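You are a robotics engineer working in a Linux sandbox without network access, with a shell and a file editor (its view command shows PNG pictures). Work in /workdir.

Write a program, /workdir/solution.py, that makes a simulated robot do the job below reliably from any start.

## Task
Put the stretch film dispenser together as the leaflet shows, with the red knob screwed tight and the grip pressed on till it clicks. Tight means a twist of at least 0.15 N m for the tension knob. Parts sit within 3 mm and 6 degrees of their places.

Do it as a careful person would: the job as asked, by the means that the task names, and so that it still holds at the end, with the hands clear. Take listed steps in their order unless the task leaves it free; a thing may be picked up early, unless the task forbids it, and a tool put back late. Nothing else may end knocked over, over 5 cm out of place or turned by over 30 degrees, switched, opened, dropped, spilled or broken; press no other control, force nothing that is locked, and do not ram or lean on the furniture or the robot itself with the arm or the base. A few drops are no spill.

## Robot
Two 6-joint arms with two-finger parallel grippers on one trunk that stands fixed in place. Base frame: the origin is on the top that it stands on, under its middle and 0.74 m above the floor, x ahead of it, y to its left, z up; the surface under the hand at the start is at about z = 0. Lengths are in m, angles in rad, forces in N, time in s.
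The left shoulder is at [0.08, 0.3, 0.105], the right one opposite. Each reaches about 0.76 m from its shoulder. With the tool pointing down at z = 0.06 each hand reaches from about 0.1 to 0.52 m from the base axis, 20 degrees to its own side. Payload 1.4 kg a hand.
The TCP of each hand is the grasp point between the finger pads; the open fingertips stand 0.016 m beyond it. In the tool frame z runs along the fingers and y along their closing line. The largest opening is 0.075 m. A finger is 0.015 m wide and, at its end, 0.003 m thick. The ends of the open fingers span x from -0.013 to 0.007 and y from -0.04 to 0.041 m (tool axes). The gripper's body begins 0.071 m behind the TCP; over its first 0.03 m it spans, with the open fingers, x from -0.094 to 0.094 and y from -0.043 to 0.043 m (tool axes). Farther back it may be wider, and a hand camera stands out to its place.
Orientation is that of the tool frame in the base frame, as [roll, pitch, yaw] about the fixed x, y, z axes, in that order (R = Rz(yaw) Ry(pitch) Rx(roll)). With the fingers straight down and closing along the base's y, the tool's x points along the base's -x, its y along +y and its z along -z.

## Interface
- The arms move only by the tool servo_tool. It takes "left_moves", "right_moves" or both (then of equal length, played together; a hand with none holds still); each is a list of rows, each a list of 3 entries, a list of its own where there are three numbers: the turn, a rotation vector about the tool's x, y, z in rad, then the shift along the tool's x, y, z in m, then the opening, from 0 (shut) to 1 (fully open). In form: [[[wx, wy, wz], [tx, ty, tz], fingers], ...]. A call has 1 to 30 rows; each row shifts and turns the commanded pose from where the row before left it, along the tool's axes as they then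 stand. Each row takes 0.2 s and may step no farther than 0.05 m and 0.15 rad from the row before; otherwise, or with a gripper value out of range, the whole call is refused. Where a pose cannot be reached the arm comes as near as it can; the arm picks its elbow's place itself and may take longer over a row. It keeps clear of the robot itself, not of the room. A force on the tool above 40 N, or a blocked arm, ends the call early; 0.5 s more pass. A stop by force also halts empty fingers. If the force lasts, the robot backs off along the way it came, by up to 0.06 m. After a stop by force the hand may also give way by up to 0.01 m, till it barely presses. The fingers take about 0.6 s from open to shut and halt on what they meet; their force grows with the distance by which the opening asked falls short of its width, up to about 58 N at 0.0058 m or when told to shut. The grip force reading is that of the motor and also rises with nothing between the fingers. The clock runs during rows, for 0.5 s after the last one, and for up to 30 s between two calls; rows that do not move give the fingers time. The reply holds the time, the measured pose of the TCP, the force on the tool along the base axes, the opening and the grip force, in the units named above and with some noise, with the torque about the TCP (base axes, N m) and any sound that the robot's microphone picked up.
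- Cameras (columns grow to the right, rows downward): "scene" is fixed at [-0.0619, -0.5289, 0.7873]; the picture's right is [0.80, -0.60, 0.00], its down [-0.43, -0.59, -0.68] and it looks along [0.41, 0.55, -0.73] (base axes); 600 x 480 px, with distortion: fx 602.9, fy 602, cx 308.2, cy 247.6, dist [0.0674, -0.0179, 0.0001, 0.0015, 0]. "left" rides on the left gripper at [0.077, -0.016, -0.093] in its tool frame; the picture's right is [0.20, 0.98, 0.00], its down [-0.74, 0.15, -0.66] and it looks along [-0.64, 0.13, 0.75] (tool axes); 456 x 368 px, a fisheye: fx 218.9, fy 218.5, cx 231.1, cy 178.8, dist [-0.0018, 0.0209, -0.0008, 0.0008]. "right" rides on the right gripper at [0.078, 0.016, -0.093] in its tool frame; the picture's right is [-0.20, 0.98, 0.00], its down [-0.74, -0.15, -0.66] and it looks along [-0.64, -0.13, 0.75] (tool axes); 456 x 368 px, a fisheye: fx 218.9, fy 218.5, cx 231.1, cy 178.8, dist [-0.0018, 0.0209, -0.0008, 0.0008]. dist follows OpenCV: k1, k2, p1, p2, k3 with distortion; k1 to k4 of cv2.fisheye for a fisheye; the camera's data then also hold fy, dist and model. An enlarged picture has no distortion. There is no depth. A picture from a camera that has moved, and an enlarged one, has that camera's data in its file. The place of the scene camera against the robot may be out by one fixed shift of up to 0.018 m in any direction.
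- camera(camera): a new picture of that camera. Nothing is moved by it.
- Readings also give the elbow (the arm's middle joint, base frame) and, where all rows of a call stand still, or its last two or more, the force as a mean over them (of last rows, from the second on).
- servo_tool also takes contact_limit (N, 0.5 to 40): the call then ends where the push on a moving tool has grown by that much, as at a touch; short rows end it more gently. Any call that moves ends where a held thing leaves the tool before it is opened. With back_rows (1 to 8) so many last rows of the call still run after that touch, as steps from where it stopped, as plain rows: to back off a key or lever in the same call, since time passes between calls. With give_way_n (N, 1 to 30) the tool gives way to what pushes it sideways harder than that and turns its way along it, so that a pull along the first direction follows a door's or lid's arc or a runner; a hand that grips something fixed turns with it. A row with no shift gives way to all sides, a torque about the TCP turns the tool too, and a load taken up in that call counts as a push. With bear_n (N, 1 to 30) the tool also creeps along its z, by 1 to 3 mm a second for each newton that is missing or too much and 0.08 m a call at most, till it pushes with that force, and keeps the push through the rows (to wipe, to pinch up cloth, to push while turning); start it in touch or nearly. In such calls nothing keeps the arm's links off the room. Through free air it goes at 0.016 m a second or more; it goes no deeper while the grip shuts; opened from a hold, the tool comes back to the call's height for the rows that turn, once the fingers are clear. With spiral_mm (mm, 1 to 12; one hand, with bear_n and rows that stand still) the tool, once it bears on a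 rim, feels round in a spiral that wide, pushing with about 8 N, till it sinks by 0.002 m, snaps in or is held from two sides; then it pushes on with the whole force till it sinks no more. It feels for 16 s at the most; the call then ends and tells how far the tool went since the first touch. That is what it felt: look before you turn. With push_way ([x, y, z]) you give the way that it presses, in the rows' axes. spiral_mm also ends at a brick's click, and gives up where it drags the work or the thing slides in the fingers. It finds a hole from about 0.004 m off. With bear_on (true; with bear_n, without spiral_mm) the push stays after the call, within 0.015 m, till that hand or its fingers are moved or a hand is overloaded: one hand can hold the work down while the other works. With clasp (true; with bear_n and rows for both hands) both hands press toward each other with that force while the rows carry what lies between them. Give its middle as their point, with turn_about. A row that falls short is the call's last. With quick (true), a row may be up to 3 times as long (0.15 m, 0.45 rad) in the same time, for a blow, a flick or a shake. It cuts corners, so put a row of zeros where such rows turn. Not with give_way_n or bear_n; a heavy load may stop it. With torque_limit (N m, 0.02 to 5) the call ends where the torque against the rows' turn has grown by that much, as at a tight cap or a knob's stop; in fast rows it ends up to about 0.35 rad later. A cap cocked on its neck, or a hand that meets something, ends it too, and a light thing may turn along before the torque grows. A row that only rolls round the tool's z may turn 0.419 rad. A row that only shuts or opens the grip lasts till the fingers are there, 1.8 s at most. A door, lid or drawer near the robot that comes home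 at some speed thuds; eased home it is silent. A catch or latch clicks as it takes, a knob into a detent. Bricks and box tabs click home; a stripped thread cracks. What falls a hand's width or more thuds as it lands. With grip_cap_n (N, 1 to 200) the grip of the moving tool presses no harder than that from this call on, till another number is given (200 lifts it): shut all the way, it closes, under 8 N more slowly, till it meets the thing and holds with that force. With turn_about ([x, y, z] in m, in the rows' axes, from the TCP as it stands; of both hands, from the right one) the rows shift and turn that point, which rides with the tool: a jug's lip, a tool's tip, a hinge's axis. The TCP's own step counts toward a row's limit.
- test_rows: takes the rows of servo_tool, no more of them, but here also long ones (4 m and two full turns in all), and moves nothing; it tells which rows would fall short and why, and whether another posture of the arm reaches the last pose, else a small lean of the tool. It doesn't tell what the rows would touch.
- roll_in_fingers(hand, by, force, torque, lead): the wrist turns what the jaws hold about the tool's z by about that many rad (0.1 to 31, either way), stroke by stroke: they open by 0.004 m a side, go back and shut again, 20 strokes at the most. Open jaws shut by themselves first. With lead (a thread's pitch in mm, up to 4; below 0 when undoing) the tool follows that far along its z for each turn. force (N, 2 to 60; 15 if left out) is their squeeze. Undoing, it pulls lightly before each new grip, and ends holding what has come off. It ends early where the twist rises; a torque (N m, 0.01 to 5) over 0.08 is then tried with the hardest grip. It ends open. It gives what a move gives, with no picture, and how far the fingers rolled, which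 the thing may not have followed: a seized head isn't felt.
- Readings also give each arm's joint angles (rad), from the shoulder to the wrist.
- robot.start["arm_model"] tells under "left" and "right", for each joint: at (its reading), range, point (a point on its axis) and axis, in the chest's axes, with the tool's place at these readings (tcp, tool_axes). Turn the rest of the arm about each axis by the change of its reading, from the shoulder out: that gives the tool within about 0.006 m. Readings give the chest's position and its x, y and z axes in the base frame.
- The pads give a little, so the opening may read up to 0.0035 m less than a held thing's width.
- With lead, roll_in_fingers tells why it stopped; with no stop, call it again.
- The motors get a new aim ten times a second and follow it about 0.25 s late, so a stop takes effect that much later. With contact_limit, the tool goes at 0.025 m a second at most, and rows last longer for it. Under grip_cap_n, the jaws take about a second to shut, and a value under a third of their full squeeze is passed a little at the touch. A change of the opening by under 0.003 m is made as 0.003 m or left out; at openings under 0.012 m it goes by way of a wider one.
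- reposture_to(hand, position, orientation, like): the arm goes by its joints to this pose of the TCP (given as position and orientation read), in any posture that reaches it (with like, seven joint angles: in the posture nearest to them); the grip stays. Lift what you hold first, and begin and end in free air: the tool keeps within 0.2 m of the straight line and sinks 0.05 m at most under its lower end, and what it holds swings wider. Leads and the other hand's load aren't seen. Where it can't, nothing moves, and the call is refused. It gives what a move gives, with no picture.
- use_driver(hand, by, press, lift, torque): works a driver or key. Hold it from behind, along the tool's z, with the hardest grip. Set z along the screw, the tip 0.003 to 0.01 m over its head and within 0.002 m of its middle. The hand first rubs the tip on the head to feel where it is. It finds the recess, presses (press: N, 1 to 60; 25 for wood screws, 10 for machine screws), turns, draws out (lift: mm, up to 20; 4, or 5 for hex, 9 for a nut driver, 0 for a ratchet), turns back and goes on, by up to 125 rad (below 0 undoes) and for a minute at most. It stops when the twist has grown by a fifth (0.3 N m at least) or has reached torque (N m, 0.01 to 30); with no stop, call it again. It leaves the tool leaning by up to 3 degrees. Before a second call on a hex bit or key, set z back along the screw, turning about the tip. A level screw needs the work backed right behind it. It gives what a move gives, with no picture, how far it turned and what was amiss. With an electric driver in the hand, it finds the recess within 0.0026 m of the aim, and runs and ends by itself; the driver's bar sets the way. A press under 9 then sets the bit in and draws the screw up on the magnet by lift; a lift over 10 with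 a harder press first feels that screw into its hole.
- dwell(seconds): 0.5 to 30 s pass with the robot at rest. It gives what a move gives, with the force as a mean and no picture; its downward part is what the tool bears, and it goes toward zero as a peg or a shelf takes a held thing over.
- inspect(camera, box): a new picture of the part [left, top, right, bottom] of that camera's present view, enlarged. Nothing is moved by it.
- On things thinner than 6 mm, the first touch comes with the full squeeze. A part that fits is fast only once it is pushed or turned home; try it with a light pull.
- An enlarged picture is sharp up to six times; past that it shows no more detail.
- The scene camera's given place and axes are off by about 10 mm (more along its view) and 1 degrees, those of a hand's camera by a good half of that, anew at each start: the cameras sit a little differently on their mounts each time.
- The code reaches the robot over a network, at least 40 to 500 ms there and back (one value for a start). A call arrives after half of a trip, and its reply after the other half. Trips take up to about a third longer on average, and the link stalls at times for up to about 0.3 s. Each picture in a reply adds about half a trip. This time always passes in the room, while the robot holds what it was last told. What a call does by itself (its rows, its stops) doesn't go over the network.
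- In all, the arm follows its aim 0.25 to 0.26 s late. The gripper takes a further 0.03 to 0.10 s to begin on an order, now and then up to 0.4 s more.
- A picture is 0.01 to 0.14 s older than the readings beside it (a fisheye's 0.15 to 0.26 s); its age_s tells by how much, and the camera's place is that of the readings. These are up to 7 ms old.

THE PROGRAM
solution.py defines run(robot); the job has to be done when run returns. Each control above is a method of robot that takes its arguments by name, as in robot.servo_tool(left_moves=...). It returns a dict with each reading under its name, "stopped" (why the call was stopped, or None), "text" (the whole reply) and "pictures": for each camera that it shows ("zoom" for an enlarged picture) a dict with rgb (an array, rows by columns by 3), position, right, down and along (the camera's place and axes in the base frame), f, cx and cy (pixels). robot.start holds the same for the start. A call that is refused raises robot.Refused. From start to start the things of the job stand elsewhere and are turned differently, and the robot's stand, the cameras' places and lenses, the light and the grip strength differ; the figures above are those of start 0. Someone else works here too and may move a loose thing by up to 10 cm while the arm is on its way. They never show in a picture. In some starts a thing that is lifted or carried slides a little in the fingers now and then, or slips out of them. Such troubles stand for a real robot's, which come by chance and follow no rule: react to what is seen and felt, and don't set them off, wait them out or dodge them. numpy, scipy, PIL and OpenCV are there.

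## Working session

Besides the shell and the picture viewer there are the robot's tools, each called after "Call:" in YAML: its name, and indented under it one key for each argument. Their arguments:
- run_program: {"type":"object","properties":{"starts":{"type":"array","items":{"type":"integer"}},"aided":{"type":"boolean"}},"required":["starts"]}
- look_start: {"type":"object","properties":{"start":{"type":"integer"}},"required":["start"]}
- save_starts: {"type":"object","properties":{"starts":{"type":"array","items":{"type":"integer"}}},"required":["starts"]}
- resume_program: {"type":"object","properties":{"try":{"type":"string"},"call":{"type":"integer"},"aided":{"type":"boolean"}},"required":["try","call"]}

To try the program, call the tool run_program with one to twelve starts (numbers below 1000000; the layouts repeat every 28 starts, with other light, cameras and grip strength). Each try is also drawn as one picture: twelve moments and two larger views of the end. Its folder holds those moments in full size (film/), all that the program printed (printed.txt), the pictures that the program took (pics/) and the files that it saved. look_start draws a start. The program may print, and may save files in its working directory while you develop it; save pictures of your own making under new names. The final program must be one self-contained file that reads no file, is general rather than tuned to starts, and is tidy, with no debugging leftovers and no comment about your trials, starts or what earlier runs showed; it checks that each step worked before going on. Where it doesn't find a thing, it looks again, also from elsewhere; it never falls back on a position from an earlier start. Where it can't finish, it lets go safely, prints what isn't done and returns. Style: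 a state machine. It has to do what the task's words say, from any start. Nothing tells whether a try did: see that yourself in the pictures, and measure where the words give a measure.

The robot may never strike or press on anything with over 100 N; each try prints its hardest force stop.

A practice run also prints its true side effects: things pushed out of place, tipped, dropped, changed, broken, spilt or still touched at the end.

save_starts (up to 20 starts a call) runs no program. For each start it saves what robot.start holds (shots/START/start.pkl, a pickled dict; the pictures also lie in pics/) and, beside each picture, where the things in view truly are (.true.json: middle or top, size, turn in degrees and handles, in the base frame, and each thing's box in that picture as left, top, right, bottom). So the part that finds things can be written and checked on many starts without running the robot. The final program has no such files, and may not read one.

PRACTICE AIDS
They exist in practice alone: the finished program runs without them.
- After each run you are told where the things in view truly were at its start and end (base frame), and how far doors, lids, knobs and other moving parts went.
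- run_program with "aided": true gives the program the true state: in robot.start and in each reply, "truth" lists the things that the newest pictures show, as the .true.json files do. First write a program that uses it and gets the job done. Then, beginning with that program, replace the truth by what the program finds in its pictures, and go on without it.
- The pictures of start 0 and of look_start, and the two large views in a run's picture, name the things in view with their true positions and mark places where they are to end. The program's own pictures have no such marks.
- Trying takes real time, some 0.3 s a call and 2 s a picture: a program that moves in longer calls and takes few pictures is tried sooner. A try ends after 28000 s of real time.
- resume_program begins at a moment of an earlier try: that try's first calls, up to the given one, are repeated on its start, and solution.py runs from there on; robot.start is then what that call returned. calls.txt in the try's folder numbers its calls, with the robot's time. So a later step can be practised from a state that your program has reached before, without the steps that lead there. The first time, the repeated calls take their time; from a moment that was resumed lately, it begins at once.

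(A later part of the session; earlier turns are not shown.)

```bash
                      for reach in (0.015, 0.04))
        return inv(frame.pose) @ fit.pose if fit.support > 0.6 and fit.points > 30 else None

    def line_up(self, arm, height):
        """Measure the held part against its rod at this height; tells whether the rod was seen.

        Each of the two cameras is trusted across its line of sight."""
        fit = self.see_frame(arm, self.room.frame) or self.see_rod(arm)
        if fit:
            self.room.frame = levelled(fit.pose, seat_of(arm.load, height)[:3, 3])
        to_frame = inv(self.room.frame)
        own = to_frame @ arm.tool @ arm.held
        side = self.see_from_side(arm, own)
        if side is not None:
            lines = [unit(own[:3, 3] - (to_frame @ a.tool @ a.mount)[:3, 3]) for a in (arm, arm.other)]
            along = [np.outer(line, line) for line in lines]
            shift = [np.eye(3) - 0.97 * along[0] if fit else 0.03 * np.eye(3), np.eye(3) - 0.97 * along[1]]
            turn = [A + 0.1 * np.eye(3) for A in along]
            move = np.linalg.solve(sum(shift), shift[1] @ (side[:3, 3] - own[:3, 3]))
            lean = np.linalg.solve(sum(turn), turn[1] @ rotvec(swing(own[:3, 2], side[:3, 2])))
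            arm.held = inv(to_frame @ arm.tool) @ pose(own[:3, 3] + move, rot(lean) @ own[:3, :3])
        return bool(fit) or side is not None

    def see_seat(self, arm, kind):
        """The pose of a part's seat as this arm sees it, and whether the frame could be seen for that."""
        frame = self.see_frame(arm, self.room.frame, behind=bodies_of(kind.shape, self.room.frame @ seat_of(kind)))
        return (frame.pose if frame else self.room.frame) @ seat_of(kind), bool(frame)

    def see_fitted(self, arm, kind, doubtful=False):
        """Tells whether a part has come down its rod; if that is doubtful, it has to show clearly."""
        seat, sure = self.see_seat(arm, kind)
        view = arm.look(apply(seat, kind.corners), 0.02)
        if view is None:
            return False
        shape, cover = plain(kind.shape[-1:] if kind is ORANGE_PLUG else kind.shape), self.cover(view, kind, seat)
        leeway = [0.0007 if sure else 0.004] * 2 + [0.003, 0.01, 0.01, 0.01]
        guesses = [raised(seat, up) for up in np.arange(-0.003, 0.021, 0.003)]
        fit = best_of(match(view, shape, T, T, leeway, cover, 0.012) for T in guesses)
        down = -0.003 < (inv(seat) @ fit.pose)[2, 3] < (0.02 if kind in (KNOB, GRIP) else 0.003)
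        seen = fit.support > (0.7 if doubtful else 0.55) and fit.points > 40
        if not (seen and down) or doubtful and not stands_out(view, kind.tone, shape, fit.pose, cover, faintly=True):
            return False
        self.room.fitted.append(kind)
        if kind is KNOB:
            self.room.knob = levelled(fit.pose, KNOB.middle)
        return True

    def see_stuck(self, arm, kind):
        """Tells whether a part has stuck on its rod, well above its seat; it then counts as loose."""
        seat, _ = self.see_seat(arm, kind)
        guesses = [raised(seat, up) for up in np.arange(0, min(kind.rod_top - kind.seat, 0.1), 0.01)]
        view = arm.look(np.vstack([apply(T, kind.corners) for T in guesses]), 0.015)
        if view is None:
            return False
        cover, leeway = self.cover(view, kind, seat), [0.005, 0.005, 0.005, 0.1, 0.1, 0.1]
        fit = best_of(match(view, kind.shape, T, T @ pose(kind.middle), leeway, cover, reach)
                      for T in guesses for reach in (0.04, 0.1))
        high = (inv(seat) @ fit.pose)[2, 3] > 0.006 and self.room.is_on_rod(kind, fit.pose)
        seen = fit.support > 0.7 and fit.points > 40
        if not (seen and high and stands_out(view, kind.tone, kind.shape, fit.pose, cover, faintly=False)):
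            return False
        self.room.loose[kind] = fit.pose
        return True

    def see_knob(self, arm):
        """Measure where the knob is on the spindle and how its lobes stand; tells whether it was seen."""
        view = arm.look(apply(self.room.knob, KNOB.corners), 0.008)
        if view is None:
            return False
        guesses = [self.room.knob @ pose(R=rot(Z * turn * DEG)) for turn in (0, -20, 20)]
        fit = best_of(match(view, plain(KNOB.shape), T, T, [0.002, 0.002, 0.003, 0.015, 0.015, 0.15], view.fingers, reach)
                      for T in guesses for reach in (0.015, 0.035))
        if fit.support > 0.55:
            self.room.knob = levelled(fit.pose, KNOB.middle)
        return fit.support > 0.55


''')
EOF
python3 - <<'EOF'
import sys; sys.path.insert(0,'/workdir'); exec(open('/tmp/r2.py').read())
EOF
rm src/g_job.py
cat > src/g_plan.py <<'EOF'
# ---------------------------------------------------------------- choosing poses

FAR = 0.58
TIGHT_ROOMS = (0.0, -0.003, -0.006)

# A way to grip a part: its pose on the board, its pose in the hand, its width there and the opening of the fingers.
Grasp = namedtuple("Grasp", "kind arm place held span opening")


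def hover(kind, grip, T, above):
    """A tool's pose on a part at T, raised till the fingertips are this far above the part."""
    return raised(grip, apply(T, kind.corners)[:, 2].max() + above - apply(grip, TIP)[2])


def overlook(arm, kind, grip, T):
    """The pose over such a grip from which the part is looked at first; None if it cannot be reached."""
    return arm.aloft(grip, hover(kind, grip, T, 0.05)[2, 3])


def standing_grips(kind, T, bearing):
    """The tool's poses on a part that stands at T, each with the part's pose as then counted and its awkwardness."""
    for spin in np.arange(0, 360, 60 if kind is KNOB else 12) * DEG:
        U = T @ pose(R=rot(Z * spin))
        turn = abs(wrap(heading(U[:3, 0]) - bearing)) / DEG
        if turn < 105:
            for tilt in np.r_[kind.tilt + np.array([0, -4, 6, 12]) * DEG, np.array([2, 12, 44]) * DEG]:
                R, tip = tool_axes(0, tilt), kind.tip + 0.006 * max(0, tilt - kind.tilt)
                yield U @ pose(Z * tip - R @ TIP, R), U, turn / 25 + abs(tilt - kind.tilt) / DEG / 5


def lying_grips(kind, T):
    """The same for a part that lies or is upside down; the farther the hand can then right it, the better."""
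    tilts = np.array([0, -10, 10, -20, 20, -30, 32, 44]) * DEG
    for U in [T] + [T @ turn_about(kind.middle, rot(X * np.pi))] * kind.reversible:
        waist, ground = apply(U, Z * kind.waist), apply(U, kind.corners)[:, 2].min()
        first, step = (heading(U[:3, 2]), 180) if lies(U) else (heading(U[:3, 0]), 60 if kind is KNOB else 20)
        for yaw, tilt in product(first + np.arange(0, 360, step) * DEG, tilts):
            R, lowest = tool_axes(yaw, tilt), ground + 0.004 + 0.005 * abs(tilt)
            tip = waist + R[:, 2] * np.clip((waist[2] - lowest) / np.cos(tilt), 0.004, 0.0105)
            grip = raised(pose(tip - R @ TIP, R), max(0, lowest - tip[2]))
            yield grip, U, abs(tilt) / DEG / 10 + (kind is not GRIP) * lean_left(inv(grip) @ U) / DEG / 2


def settings(arm):
    """The ways to set the held part down at the origin, the best first; each with the pose that it then drops into."""
    kind = arm.load
    if kind is GRIP:
        rest = kind.resting(kind.rests[0])
        yield rest @ pose(R=rot(-Z * (heading(arm.held[2, :3]) + 30 * DEG))), rest
        yield kind.resting(0), kind.resting(0)
        return
    points = np.vstack([kind.corners, apply(inv(arm.held), finger_points(round(arm.span, 3)))])
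    for lean in sorted(np.r_[0, righting_tilt(arm.held) - np.arange(-38, 47, 7) * DEG], key=abs):
        R = rot(arm.held[1, :3] * lean)
        T = pose(Z * (BOARD - (points @ R[2]).min()) - R @ kind.middle * [1, 1, 0], R)
        for rest, most in zip(kind.rests, kind.settles):
            if rest - 5 * DEG <= abs(lean) <= most + 2 * DEG and apply(T, kind.corners)[:, 2].min() < BOARD + 0.02:
                yield T, pose(R=rot(Z * heading(R[:, 2]))) @ kind.resting(rest)


class Planner:
    """Chooses grasps, places and poses; picks counts how often something was picked for the part that is due."""

    def __init__(self, room, left, right):
        self.room, self.left, self.right = room, left, right
        self.picks = 0

    def fitter(self, kind):
        return self.right if kind is GRIP else self.left

    def grasps(self, arm, kind, T, least=0.003):
        """Ways to grip a part that rests at T with this much room, best first; after failed picks their order varies."""
        room, found, chance = self.room, [], np.random.default_rng(self.picks)
        span = kind.width if kind.ready(T) else 2 * kind.radius - 0.003 * (kind is KNOB)
        grips = standing_grips(kind, T, arm.bearing(T[:3, 3])) if lean_of(T) <= 0.5 else lying_grips(kind, T)
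        for grip, U, awkward in grips:
            poses = [grip, raised(grip, 0.035), hover(kind, grip, T, 0.008)]
            for opening, merit in ((kind.opening, 0), (span + 0.009, -8)):
                clear = min(room.clearance(arm, V, opening, [kind]) for V in poses)
                over = overlook(arm, kind, grip, T) if clear > least else None
                if over is not None and room.clearance(arm, over, opening, [kind]) > 0.008:
                    merit += min(clear, 0.016) / MM - awkward + chance.normal() * np.clip(self.picks - 2, 0, 4)
                    found.append((merit, Grasp(kind, arm, U, inv(grip) @ U, span, opening)))
                    break
        return ranked(found)

    def spins(self, arm, kind, held, poses, skip=(), spare=1.0):
        """The free spins about the vertical for these poses of a held part, best first; spare scales the room asked."""
        found = []
        for spin in np.arange(0, 360, 8) * DEG:
            tools = [spun(T, T[:3, 3], spin) @ inv(held) for T in poses]
            slack = min(arm.slack(T) for T in tools)
            if slack > 0.075 + 0.025 * spare:
                turn = abs(wrap(facing(tools[0]) - arm.bearing(tools[0][:3, 3]))) / DEG
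                clear = min(self.room.clearance(arm, T, kind.opening, skip) for T in tools)
                if clear > 0.003 * spare:
                    found.append((min(clear, 0.025) / MM - turn / 10 + min(slack, 0.25) * 20, spin))
        return ranked(found)

    def fitting_spin(self, arm, kind, held, spare=0.3):
        """The spin with which a part so held can go over its rod; None if there is none."""
        heights = (kind.rod_top + 0.03, max(kind.seat, kind.rod_top - 0.05))
        poses = [self.room.frame @ seat_of(kind, height) for height in heights]
        return next(iter(self.spins(arm, kind, held, poses, self.room.fitted, spare)), None)

    def fitting_grasps(self, kind, T):
        """The grasps of a part that rests at T with which it can be fitted."""
        arm = self.fitter(kind)
        if kind.ready(T) and norm((apply(T, kind.middle) - arm.base)[:2]) < FAR:
            for spare, grasp in product((1.8, 1), self.grasps(arm, kind, T)[:20]):
                if self.fitting_spin(arm, kind, grasp.held, spare) is not None:
                    yield grasp

    def any_grasps(self, kind, *rooms):
        """The grasps of a loose part by either hand; the right one goes first unless the part is far from it."""
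        T = self.room.loose[kind]
        arms = sorted((self.left, self.right), key=lambda arm: norm(T[:3, 3] - arm.base) + 0.17 * (arm is self.left))
        for least, arm in product(rooms, arms):
            yield from self.grasps(arm, kind, T, least)[:10]

    def choices(self, kind):
        """What may be picked when this part is due, best first.

        Parts that the roll would box in, or that are in the way, are picked to be moved aside."""
        room, loose = self.room, self.room.loose
        others = sorted(set(loose) - {kind}, key=lambda other: norm(loose[other][:3, 3] - loose[kind][:3, 3]))
        for other in others:
            if kind is ROLL and norm((room.middle(other) - apply(room.frame, X * SPINDLE_X))[:2]) < 0.1:
                yield from self.any_grasps(other, 0.003, *TIGHT_ROOMS)
        yield from self.fitting_grasps(kind, loose[kind])
        yield from self.any_grasps(kind, 0.003)
        for other in others:
            if norm(loose[other][:3, 3] - loose[kind][:3, 3]) < 0.17:
                yield from self.any_grasps(other, 0.003)
        yield from self.any_grasps(kind, *TIGHT_ROOMS)

    def pick(self, due):
        """The best grasp to which there is a free way."""
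        self.picks += 1
        for most_lack in (0.006, 0.02):
            for grasp in self.choices(due):
                kind, arm, T, held, _, arm.opening = grasp
                if self.room.route(arm, overlook(arm, kind, T @ inv(held), T))[1] < most_lack:
                    return grasp
        raise Setback(f"the {due.name} cannot be gripped where it is")

    def promising(self, arm, kind, T):
        """Whether a part that rests at T can be fitted from there, or else be righted a good deal further."""
        if kind.ready(T):
            return any(self.fitting_grasps(kind, T))
        return any(lean_left(grasp.held) <= max(0.1, lean_of(T) - 0.9) for grasp in self.grasps(arm, kind, T)[:1])

    def place(self, arm, lift):
        """A free pose on the board for the held part, with room to come down by lift; a promising one if possible."""
        room, kind = self.room, arm.load
        sides = (-1, 1) if arm is self.left and kind is not GRIP else (-1,)
        spots = [room.frame[:3, 3] * [1, 1, 0] + [x, side * y, 0]
                 for x, y, side in product(np.arange(-0.06, 0.1, 0.03), np.arange(0.26, 0.1, -0.03), sides)]
        spots.sort(key=lambda p: 0.1 * norm(p - self.fitter(kind).base) - min(room.gap(p[None] + Z * 0.017), 0.085))
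        for choosy, (setting, rest), spot in product((True, False), settings(arm), spots):
            T = pose(spot) @ setting
            for spin in self.spins(arm, kind, arm.held, [T, raised(T, lift)])[:None if lies(rest) else 1]:
                ends = [spun(pose(spot, rot(Z * more * DEG)) @ rest, T[:3, 3], spin) for more in (0, -20, 20)]
                free = room.gap(apply(ends[0], kind.corners)) > 0.008
                if free and (not choosy or all(self.promising(arm, kind, U) for U in ends)):
                    return spun(T, T[:3, 3], spin)
        raise Setback(f"there is no room to set the {kind.name} down")

    def vantage(self, watcher, target):
        """A pose from which an arm sees a point from the side of the other arm's camera; None if there is none."""
        worker = watcher.other
        hand = apply(worker.tool, np.vstack([HAND_POINTS, finger_points(FULL_OPENING)]))
        own = unit(target - (worker.tool @ worker.mount)[:3, 3])
        usual = (0.26, 0.31), (32, 42), [(28, 0)]
        wider = (0.21, 0.26), (22, 32, 42, 55), product((28, 14), (0, -18, 18))
        for choice in (usual, wider):
            found = []
            for T in self.room.vantages(watcher, target, *choice, 0.025):
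                sight = target - (T @ watcher.mount)[:3, 3]
                apart = norm(apply(T, np.vstack([HAND_POINTS, TIP]))[:, None] - hand).min()
                merit = min(abs(np.cross(own, unit(sight))[2]), 0.75) - norm(sight) + min(watcher.slack(T), 0.4) / 4
                if apart > 0.06 and merit > 0:
                    found.append((merit, T))
            if found:
                return ranked(found)[0]
        return None

    def pressing(self, arm):
        """The tool's pose on the rubber grip, in its axes, with the fingertips on its top."""
        seat = self.room.frame @ seat_of(GRIP)
        for tilt in range(8, 40, 4):
            R = tool_axes(0, tilt * DEG)
            touch = pose(Z * GRIP.height - R @ TIP, R)
            spins = self.spins(arm, GRIP, inv(touch), [seat, raised(seat, 0.04)], [GRIP])
            if spins:
                return pose(R=rot(Z * spins[0])) @ touch
        raise Setback("the top of the rubber grip cannot be reached")


EOF
cat > src/h_job.py <<'EOF'
# ---------------------------------------------------------------- the job

MOST_STEPS, MOST_SETBACKS = 400, 20
# The twist in N m at which the knob counts as tight; the joints' friction makes up a part of the reading.
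TIGHT = 0.48


class Job:
    """A state machine: each state does one step, checks it and gives the next state; a setback leads to recover.

    rise > learn_fingers > find_frame > learn_arms > survey > choose
    choose > pick > relay > choose
    choose > pick > bring > thread > check_seat > choose
                            thread > start_knob > reach_knob > grip_knob <> turn_knob > choose
    choose > press > choose

    kind is the part that is due, arm the one at work, and spin the turn with which its load goes over the rod."""

    def __init__(self, robot):
        readings = dict(robot.start)
        self.left, self.right = self.arms = [Arm(robot, readings, side) for side in ("left", "right")]
        self.left.other, self.right.other = self.right, self.left
        self.room = Room()
        self.eyes, self.plan = Eyes(self.room), Planner(self.room, self.left, self.right)
        self.kind, self.arm, self.spin = PARTS[0], self.left, None
        self.sights, self.frame, self.tight = [], None, False
        self.troubles = (Setback, robot.Refused)

    def run(self):
        state, setbacks = self.rise, 0
        for _ in range(MOST_STEPS):
            try:
                state = state()
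            except self.troubles as trouble:
                print("Setback:", trouble)
                setbacks, self.eyes.thorough = setbacks + 1, True
                state = self.recover if setbacks <= MOST_SETBACKS else None
            if state is None:
                break
        self.finish()

    @property
    def clicked(self):
        return self.left.clicked or self.right.clicked

    @property
    def missing(self):
        """The parts whose places are not known, those that are easiest to tell first."""
        known = [*self.room.things(), self.left.load, self.right.load]
        return [kind for kind in (ROLL, KNOB, COLLAR, ORANGE_PLUG, DISC, GRIP, BLACK_PLUG) if kind not in known]

    # ---- moves

    def park(self, arm, yaw=25, reach=0.24, lean=28):
        home = arm.outstretched(yaw, reach, lean, 0.26)
        if home is None or norm(arm.tool[:3, 3] - home[:3, 3]) > 0.03:
            self.room.travel(arm, home)

    def use(self, arm):
        """Take the other arm out of this one's way."""
        if arm.other.tool[1, 3] * arm.other.outward < 0.3:
            self.park(arm.other)
        self.arm = arm

    def lookouts(self, attempt):
        """Take the hands in turn to places that overlook the board; each attempt has other places."""
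        reach, yaws = ((0.26, (10, -35)), (0.32, (-55, -12, 30)), (0.22, (45, -5, -50)))[attempt]
        for arm, yaw in product(self.arms, yaws):
            self.use(arm)
            self.room.travel(arm, arm.outstretched(yaw, reach, 15, 0.235))
            yield arm

    def watch(self, watcher, height):
        """Bring an arm's camera to where it sees the due part's rod at this height."""
        watcher.opening = FULL_OPENING
        vantage = self.plan.vantage(watcher, apply(self.room.frame, [self.kind.rod_x, 0, height]))
        if vantage is not None:
            self.room.travel(watcher, vantage)

    def lift_clear(self, arm):
        """Raise the fingertips or the load over the rod that they are at; elsewhere lean and draw in if need be."""
        T = arm.tool
        low = apply(T, [TIP] if arm.load is None else apply(arm.held, arm.load.corners))[:, 2].min()
        at_rod = self.room.frame is not None and self.room.gap(T[None, :3, 3], self.room.loose) < 0.04
        rise = max(0.035, BOARD + self.kind.rod_top + 0.02 - low) if at_rod else 0.05
        inwards = (0, 0.02, 0.05) if not at_rod else (0,) if arm.load is None else ()
        goals = [arm.aloft(pose(-inward * level(arm.bearing(T[:3, 3]))) @ T, T[2, 3] + rise) for inward in inwards]
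        arm.line(next((goal for goal in goals if goal is not None), raised(T, rise)), 0.012, rest=1)

    def see_load(self, arm):
        """Measure the held part; each new pick of it makes do with a poorer view."""
        return self.eyes.see_load(arm, max(0.35, 0.62 - 0.04 * self.plan.picks))

    def check_load(self, arm):
        if not self.see_load(arm):
            raise Setback(f"the {arm.load.name} does not sit well in the hand")

    def on_rod(self, height, aside=(0, 0, 0)):
        """The tool's pose that has the held part on its rod, with its foot at this height."""
        part = pose(aside) @ seat_of(self.kind, height) @ pose(R=rot(Z * self.spin))
        return self.room.frame @ part @ inv(self.arm.held)

    def foot(self):
        """Where the held part's foot is in the frame, counted from the foot of its rod."""
        return (inv(self.room.frame @ seat_of(self.kind, 0)) @ self.arm.tool @ self.arm.held)[:3, 3]

    def aim_at(self, mouth):
        """Hold the part just over the tip at this height, and correct its pose by what the cameras see."""
        arm, seen = self.arm, mouth < self.kind.rod_top
        for _ in range(3):
            arm.line(self.on_rod(mouth + 0.015), 0.007, rest=1)
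            arm.pause()
            self.check_load(arm)
            seen |= self.eyes.line_up(arm, mouth)
            off = inv(self.on_rod(self.foot()[2]) @ arm.held) @ arm.tool @ arm.held
            if seen and norm(off[:3, 3]) < 0.004 and norm(off[:2, 2]) < 3 * DEG:
                break
        if not seen:
            raise Setback(f"the rod for the {self.kind.name} is not seen")

    def enter(self, mouth, depth):
        """Ease the held part this far over the tip at this height; where it catches, lift it and aim anew."""
        arm = self.arm
        for attempt in range(7):
            self.aim_at(mouth)
            aim, aside = arm.aim, 0.0013 * level(attempt * 2.4) * (attempt > 1)
            for height in mouth + np.linspace(0.011, -depth, 2 + int((0.011 + depth) / 0.004)):
                arm.line(self.on_rod(height, aside), 0.003)
                for radius in (0.003, 0.005):
                    if self.foot()[2] > height + 0.004 and height < mouth - 0.006:
                        arm.wiggle(radius)
                if self.foot()[2] > height + 0.008:
                    break
            if self.foot()[2] < mouth - depth / 2:
                return
            arm.retrace(aim, 0.005)
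        raise Setback(f"the {self.kind.name} does not go onto its rod")

    def lower(self, end):
        """Lower the held part along its rod, which may guide it a little aside; tells whether it got to this height."""
        arm, start = self.arm, self.foot()[2]
        for height in np.linspace(start, end, 2 + int((start - end) / 0.015))[1:]:
            aim = arm.aim
            arm.line(self.on_rod(height, np.clip(self.foot(), -0.0008, 0.0008) * [1, 1, 0]), 0.005)
            if self.foot()[2] > height + 0.009:
                arm.wiggle(0.004)
            if self.foot()[2] > height + 0.009:
                arm.retrace(aim, 0)
                return False
        return True

    def at_knob(self, yaw):
        """The tool's pose on the knob with this heading."""
        R = tool_axes(yaw, KNOB.tilt)
        return pose(self.room.knob[:3, 3] + Z * KNOB.tip - R @ TIP, R)

    def swing_round(self, goal):
        """Swing the open hand round the knob to this heading."""
        start = facing(self.arm.tool)
        yaws = np.linspace(start, goal, int(abs(goal - start) / 0.13) + 2)[1:]
        self.arm.follow([self.at_knob(yaw) for yaw in yaws], rest=1)

    def twist_knob(self, sink):
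        """Turn the held knob clockwise as far as the arm can, or till it is tight; tells whether it is tight."""
        arm, knob = self.arm, self.room.knob
        start, idle = knob @ inv(arm.held), arm.read("ft_torque")[2]

        def turned(angle):
            return raised(spun(start, knob[:3, 3], -angle), -sink * min(1, 4 * angle))

        def angle_now():
            return -heading((arm.tool @ inv(start))[:3, 0])

        most = 0
        while most < 120 * DEG and arm.slack(turned(most + DEG)) > 0.075:
            most += DEG
        stroke = [turned(angle) for angle in np.linspace(0, most, int(most / 0.13) + 2)[1:]]
        free = arm.follow(stroke, rest=2, torque_limit=0.3)
        torque = arm.read("ft_torque")[2] - idle
        for step in range(16 if torque > 0.2 or not free else 0):
            if torque > TIGHT or angle_now() > most + DEG or (step > 4 and torque < 0.15):
                break
            arm.line(turned(angle_now() + 3 * DEG), rest=2)
            torque = arm.read("ft_torque")[2] - idle
        self.room.knob = spun(knob, knob[:3, 3], -angle_now())
        return torque > TIGHT

    # ---- states

    def rise(self):
        """Raise both hands over the things."""
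        for arm in self.arms:
            start = arm.tool
            for height, lean in ((0.17, 13), (0.24, 24)):
                arm.line(pose([start[0, 3], start[1, 3], height], tool_axes(0, lean * DEG)))
        return self.learn_fingers

    def learn_fingers(self):
        """See where the fingertips truly are in each hand's picture, against another background if need be."""
        for arm in self.arms:
            for yaw, reach, lean in ((25, 0.24, 28), (0, 0.27, 35), (45, 0.24, 45), (-20, 0.22, 25), (10, 0.3, 55)):
                self.park(arm, yaw, reach, lean)
                if see_fingers(arm):
                    break
            else:
                raise Setback(f"the {arm.side} fingers were not made out")
        return self.find_frame

    def find_frame(self):
        """Look over the board till the frame is seen."""
        for attempt in range(3):
            for arm in self.lookouts(attempt):
                view = arm.look()
                for poses in sightings(view, FRAME, view.fingers):
                    fit = self.eyes.see_frame(arm, poses[0], rough=True)
                    if fit:
                        self.sights = [fit]
                        self.room.frame = calibrate(self.arms, self.sights, fit.pose)
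                        self.room.floor = BOARD + ROLL.height
                        return self.learn_arms
        raise Setback("the frame was not found")

    def learn_arms(self):
        """Look at the frame from many sides, to learn how the arms truly stand."""
        room = self.room
        for arm in self.arms:
            self.use(arm)
            target = apply(room.frame, Z * 0.05)
            poses = room.vantages(arm, target, (0.22, 0.27, 0.33), (10, 20, 30, 42), [(17, 0)], 0.045)
            been = [fit.view.joints for fit in self.sights if fit.view.arm is arm]
            seen = len(been)
            while poses and seen < 6:
                novelty = [min([norm(arm.joints(T) - joints) for joints in been], default=0) for T in poses]
                room.travel(arm, poses.pop(int(np.argmax(novelty))))
                been.append(arm.joints(arm.tool))
                fit = self.eyes.see_frame(arm, room.frame, rough=True)
                if fit and fit.pose[:3, 0] @ room.frame[:3, 0] > 0.9:
                    self.sights.append(fit)
                    room.frame, seen = calibrate(self.arms, self.sights, room.frame), seen + 1
            if seen < 4:
                raise Setback(f"the {arm.side} camera has not seen the frame often enough")
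        self.frame = room.frame
        return self.survey

    def survey(self):
        """Look over the board till each part's place is known; one that left the hand may also be on its rod."""
        kind = self.kind
        self.room.floor = BOARD + (ROLL.height if ROLL in self.missing else 0.05)
        for attempt in range(3):
            for arm in self.lookouts(attempt):
                self.eyes.scan(arm, self.missing)
                if not self.missing:
                    return self.choose
            for arm in (self.right, self.left) if kind in self.missing else ():
                self.use(arm)
                self.watch(arm, kind.rod_top)
                if self.eyes.see_fitted(arm, kind, doubtful=True) or self.eyes.see_stuck(arm, kind):
                    return self.choose
        raise Setback("not found: " + ", ".join(kind.name for kind in self.missing))

    def choose(self):
        """Go on with what the leaflet shows next."""
        room = self.room
        room.frame, room.floor = self.frame, BOARD
        if KNOB in room.fitted and not self.tight:
            return self.reach_knob
        if GRIP in room.fitted:
            return None if self.clicked else self.press
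        due = next(kind for kind in PARTS if kind not in room.fitted)
        if due is not self.kind:
            self.kind, self.plan.picks = due, 0
        return self.survey if self.missing else self.pick

    def pick(self):
        """Take the part that is due, or one that is in its way, after two looks at it from close by."""
        room, eyes = self.room, self.eyes
        kind, arm, T, held, span, opening = self.plan.pick(self.kind)
        stuck, over = room.is_on_rod(kind, T), overlook(arm, kind, T @ inv(held), T)
        self.use(arm)
        room.travel(arm, over)
        for first in (True, False):
            if not (eyes.see_stuck(arm, kind) if stuck else eyes.see_loose(arm, kind, [T])):
                arm.line(over, rest=1)
                eyes.scan(arm, [kind])
                raise Setback(f"the {kind.name} was not seen where it had been")
            change = untwist(inv(T) @ room.loose[kind])
            if norm(change[:3]) > 0.015 or norm(change[3:] / [1, 1, 3]) > 0.17:
                return self.choose
            T = room.loose[kind]
            if first:
                eyes.see_neighbours(arm, kind)
                if room.clearance(arm, T @ inv(held), opening, [kind]) < 0:
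                    raise Setback(f"there is too little room round the {kind.name}")
                arm.line(hover(kind, T @ inv(held), T, 0.008), 0.012, rest=1)
        arm.come_down(T @ inv(held))
        arm.held = inv(arm.tool) @ T
        del room.loose[kind]
        arm.shut(kind, span)
        if stuck:
            self.lift_clear(arm)
        else:
            arm.line(raised(arm.tool, 0.035), 0.008, rest=1)
        self.check_load(arm)
        due = kind is self.kind and arm is self.plan.fitter(kind) and kind.ready(T)
        self.spin = self.plan.fitting_spin(arm, kind, arm.held) if due else None
        return self.relay if self.spin is None else self.bring

    def relay(self):
        """Set the held part down where, and how, it can be taken better."""
        arm, kind = self.arm, self.arm.load
        self.use(arm)
        lift = 0.05 if kind is ROLL else 0.035
        T = self.plan.place(arm, max(lift, 0.04))
        self.room.travel(arm, raised(T, lift) @ inv(arm.held))
        self.see_load(arm)
        arm.line(raised(T, 0.008) @ inv(arm.held), 0.008)
        arm.line(raised(T, -0.003) @ inv(arm.held), 0.004)
        arm.open(kind.opening)
        arm.line(hover(kind, arm.tool, T, 0.015), 0.012, rest=1)
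        rest = T if kind is GRIP else pose(apply(T, kind.middle) * [1, 1, 0]) @ kind.resting(0)
        if not self.eyes.see_loose(arm, kind, [rest]):
            self.eyes.scan(arm, [kind])
        return self.choose

    def bring(self):
        """Carry a tall part to beside its rod, and see there that it has not slid down so far as to hit the tip."""
        arm, kind, room = self.arm, self.kind, self.room
        self.use(arm)
        over = self.on_rod(kind.rod_top + 0.03)
        side = heading(arm.tool[:3, 3] - over[:3, 3])
        beside = [pose(0.06 * level(side + turn * DEG)) @ over for turn in (0, 40, -40, 80, -80, 120, -120)]
        beside = [T for T in beside if room.flight(arm, T) > 0.025]
        if kind.height > 0.05 and beside:
            room.travel(arm, beside[0])
            self.check_load(arm)
            self.spin = self.plan.fitting_spin(arm, kind, arm.held)
        return self.relay if self.spin is None else self.thread

    def thread(self):
        """Lower the part over its rod as far as the hand can follow it, and let it go."""
        arm, kind, room, top = self.arm, self.kind, self.room, self.kind.rod_top
        self.left.clicked = self.right.clicked = False
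        room.travel(arm, self.on_rod(top + 0.03))
        self.watch(arm.other, top + 0.015)
        self.check_load(arm)
        self.enter(top, 0.008 if kind is KNOB else 0.013)
        if kind is KNOB:
            return self.start_knob
        if kind is ROLL:
            self.lower(BLACK_PLUG.seat + BLACK_PLUG.height + 0.03)
            self.enter(BLACK_PLUG.seat + BLACK_PLUG.height, 0.015)
        end = self.foot()[2]
        while end > kind.seat and room.clearance(arm, self.on_rod(end - MM), kind.opening, room.fitted) > 0.007:
            end -= MM
        if not self.lower(end) and self.foot()[2] > top - 0.02:
            raise Setback(f"the {kind.name} sticks on its rod")
        arm.open(kind.opening)
        if kind is GRIP:
            arm.line(self.on_rod(top + 0.03), 0.012, rest=1)
        else:
            self.lift_clear(arm)
        return self.check_seat

    def check_seat(self):
        """See that the part has come to rest in its place."""
        if not any(self.eyes.see_fitted(arm, self.kind) for arm in (self.arm.other, self.arm)):
            raise Setback(f"the {self.kind.name} is not seen in its place")
        return self.choose

    def start_knob(self):
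        """Give the knob its first turn, so that the thread takes it."""
        arm = self.arm
        self.room.knob = self.on_rod(self.foot()[2]) @ arm.held
        self.room.fitted.append(KNOB)
        self.twist_knob(0.003)
        arm.open(KNOB.opening)
        self.lift_clear(arm)
        return self.reach_knob

    def reach_knob(self):
        """See the knob on the spindle, and put the open fingers round it."""
        arm, room = self.plan.fitter(KNOB), self.room
        self.use(arm)
        arm.opening = KNOB.opening
        for turn in (0, 0.5, -0.5):
            yaw = arm.bearing(room.knob[:3, 3]) + turn
            room.travel(arm, arm.aloft(self.at_knob(yaw), self.at_knob(yaw)[2, 3] + 0.035))
            if self.eyes.see_knob(arm):
                arm.line(self.at_knob(yaw), 0.008)
                return self.grip_knob
        room.fitted.remove(KNOB)
        raise Setback("the knob is not on the spindle")

    def grip_knob(self):
        """Go back round the knob as far as the arm can, and take it by two flats."""
        arm, room = self.arm, self.room
        yaws = arm.bearing(room.knob[:3, 3]) + np.arange(-70, 71) * DEG
        farthest = max((yaw for yaw in yaws if arm.slack(self.at_knob(yaw)) > 0.07), default=facing(arm.tool))
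        self.swing_round(farthest)
        self.eyes.see_knob(arm)
        past_flat = (farthest - heading(room.knob[:3, 0]) + 4 * DEG) % (60 * DEG) - 4 * DEG
        yaw = farthest - max(past_flat, 0)
        self.swing_round(yaw)
        arm.held = inv(self.at_knob(yaw)) @ room.knob
        arm.shut(KNOB, KNOB.width)
        return self.turn_knob

    def turn_knob(self):
        """Make one stroke; when the knob is tight, see that it is also down."""
        arm = self.arm
        tight = self.twist_knob(0.0005)
        arm.open(KNOB.opening)
        if not tight:
            return self.grip_knob
        self.eyes.see_knob(arm)
        self.lift_clear(arm)
        if (inv(self.room.frame) @ self.room.knob)[2, 3] > KNOB.seat + 0.004:
            raise Setback("the knob sticks before it is down")
        self.tight = True
        return self.choose

    def press(self):
        """Push the rubber grip down with the shut fingertips till it clicks."""
        room, arm = self.room, self.left
        self.use(arm)
        touch = seat_of(GRIP) @ self.plan.pressing(arm)
        arm.opening = FULL_OPENING
        room.travel(arm, raised(room.frame @ touch, 0.04))
        fit = self.eyes.see_frame(arm, room.frame)
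        if fit:
            room.frame = levelled(fit.pose, [POST_X, 0, POST_TOP])
        arm.open(0)
        for up in (0.015, 0.008):
            arm.line(raised(room.frame @ touch, up), 0.005)
        aim = arm.aim
        for _ in range(18):
            arm.line(raised(arm.tool, -0.005), rest=2)
            if arm.read("wrist_force")[2] > (15 if self.clicked else 33):
                break
        arm.retrace(aim, 0.025)
        arm.open(FULL_OPENING)
        if not self.clicked:
            raise Setback("the rubber grip has not clicked")
        return self.choose

    def recover(self):
        """Get the working hand into free air and go on from what is known."""
        arm, room = self.arm, self.room
        if self.frame is None:
            return self.learn_fingers if room.frame is None else self.learn_arms
        if arm.load is KNOB and KNOB in room.fitted:
            arm.open(KNOB.opening)
        if room.flight(arm, arm.tool) < 0.015:
            self.lift_clear(arm)
        return self.relay if arm.load else self.choose

    def finish(self):
        """Set down what is still held, take the hands away and tell what is not done."""
        for arm in (self.arm, self.arm.other):
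            try:
                if arm.load and arm.load not in self.room.fitted:
                    self.lift_clear(arm)
                    self.relay()
            except self.troubles:
                if arm.load:
                    arm.touch_down()
            try:
                arm.open(arm.opening)
                if self.room.flight(arm, arm.tool) < 0.015:
                    self.lift_clear(arm)
                self.park(arm)
            except self.troubles as trouble:
                print("Setback:", trouble)
        undone = [f"the {kind.name} is not fitted" for kind in PARTS if kind not in self.room.fitted]
        undone += ["the knob is not tight"] * (not self.tight) + ["the grip has not clicked"] * (not self.clicked)
        print("Not done: " + "; ".join(undone) if undone else "The dispenser is put together.")


def run(robot):
    Job(robot).run()
EOF
awk 'length>120 {print FILENAME": "FNR": "$0}' src/*.py
```

```text
src/f_sight.py: 324:         fit = best_of(match(view, plain(KNOB.shape), T, T, [0.002, 0.002, 0.003, 0.015, 0.015, 0.15], view.fingers, reach)
src/g_plan.py: 72:         """Ways to grip a part that rests at T with this much room, best first; after failed picks their order varies."""
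```

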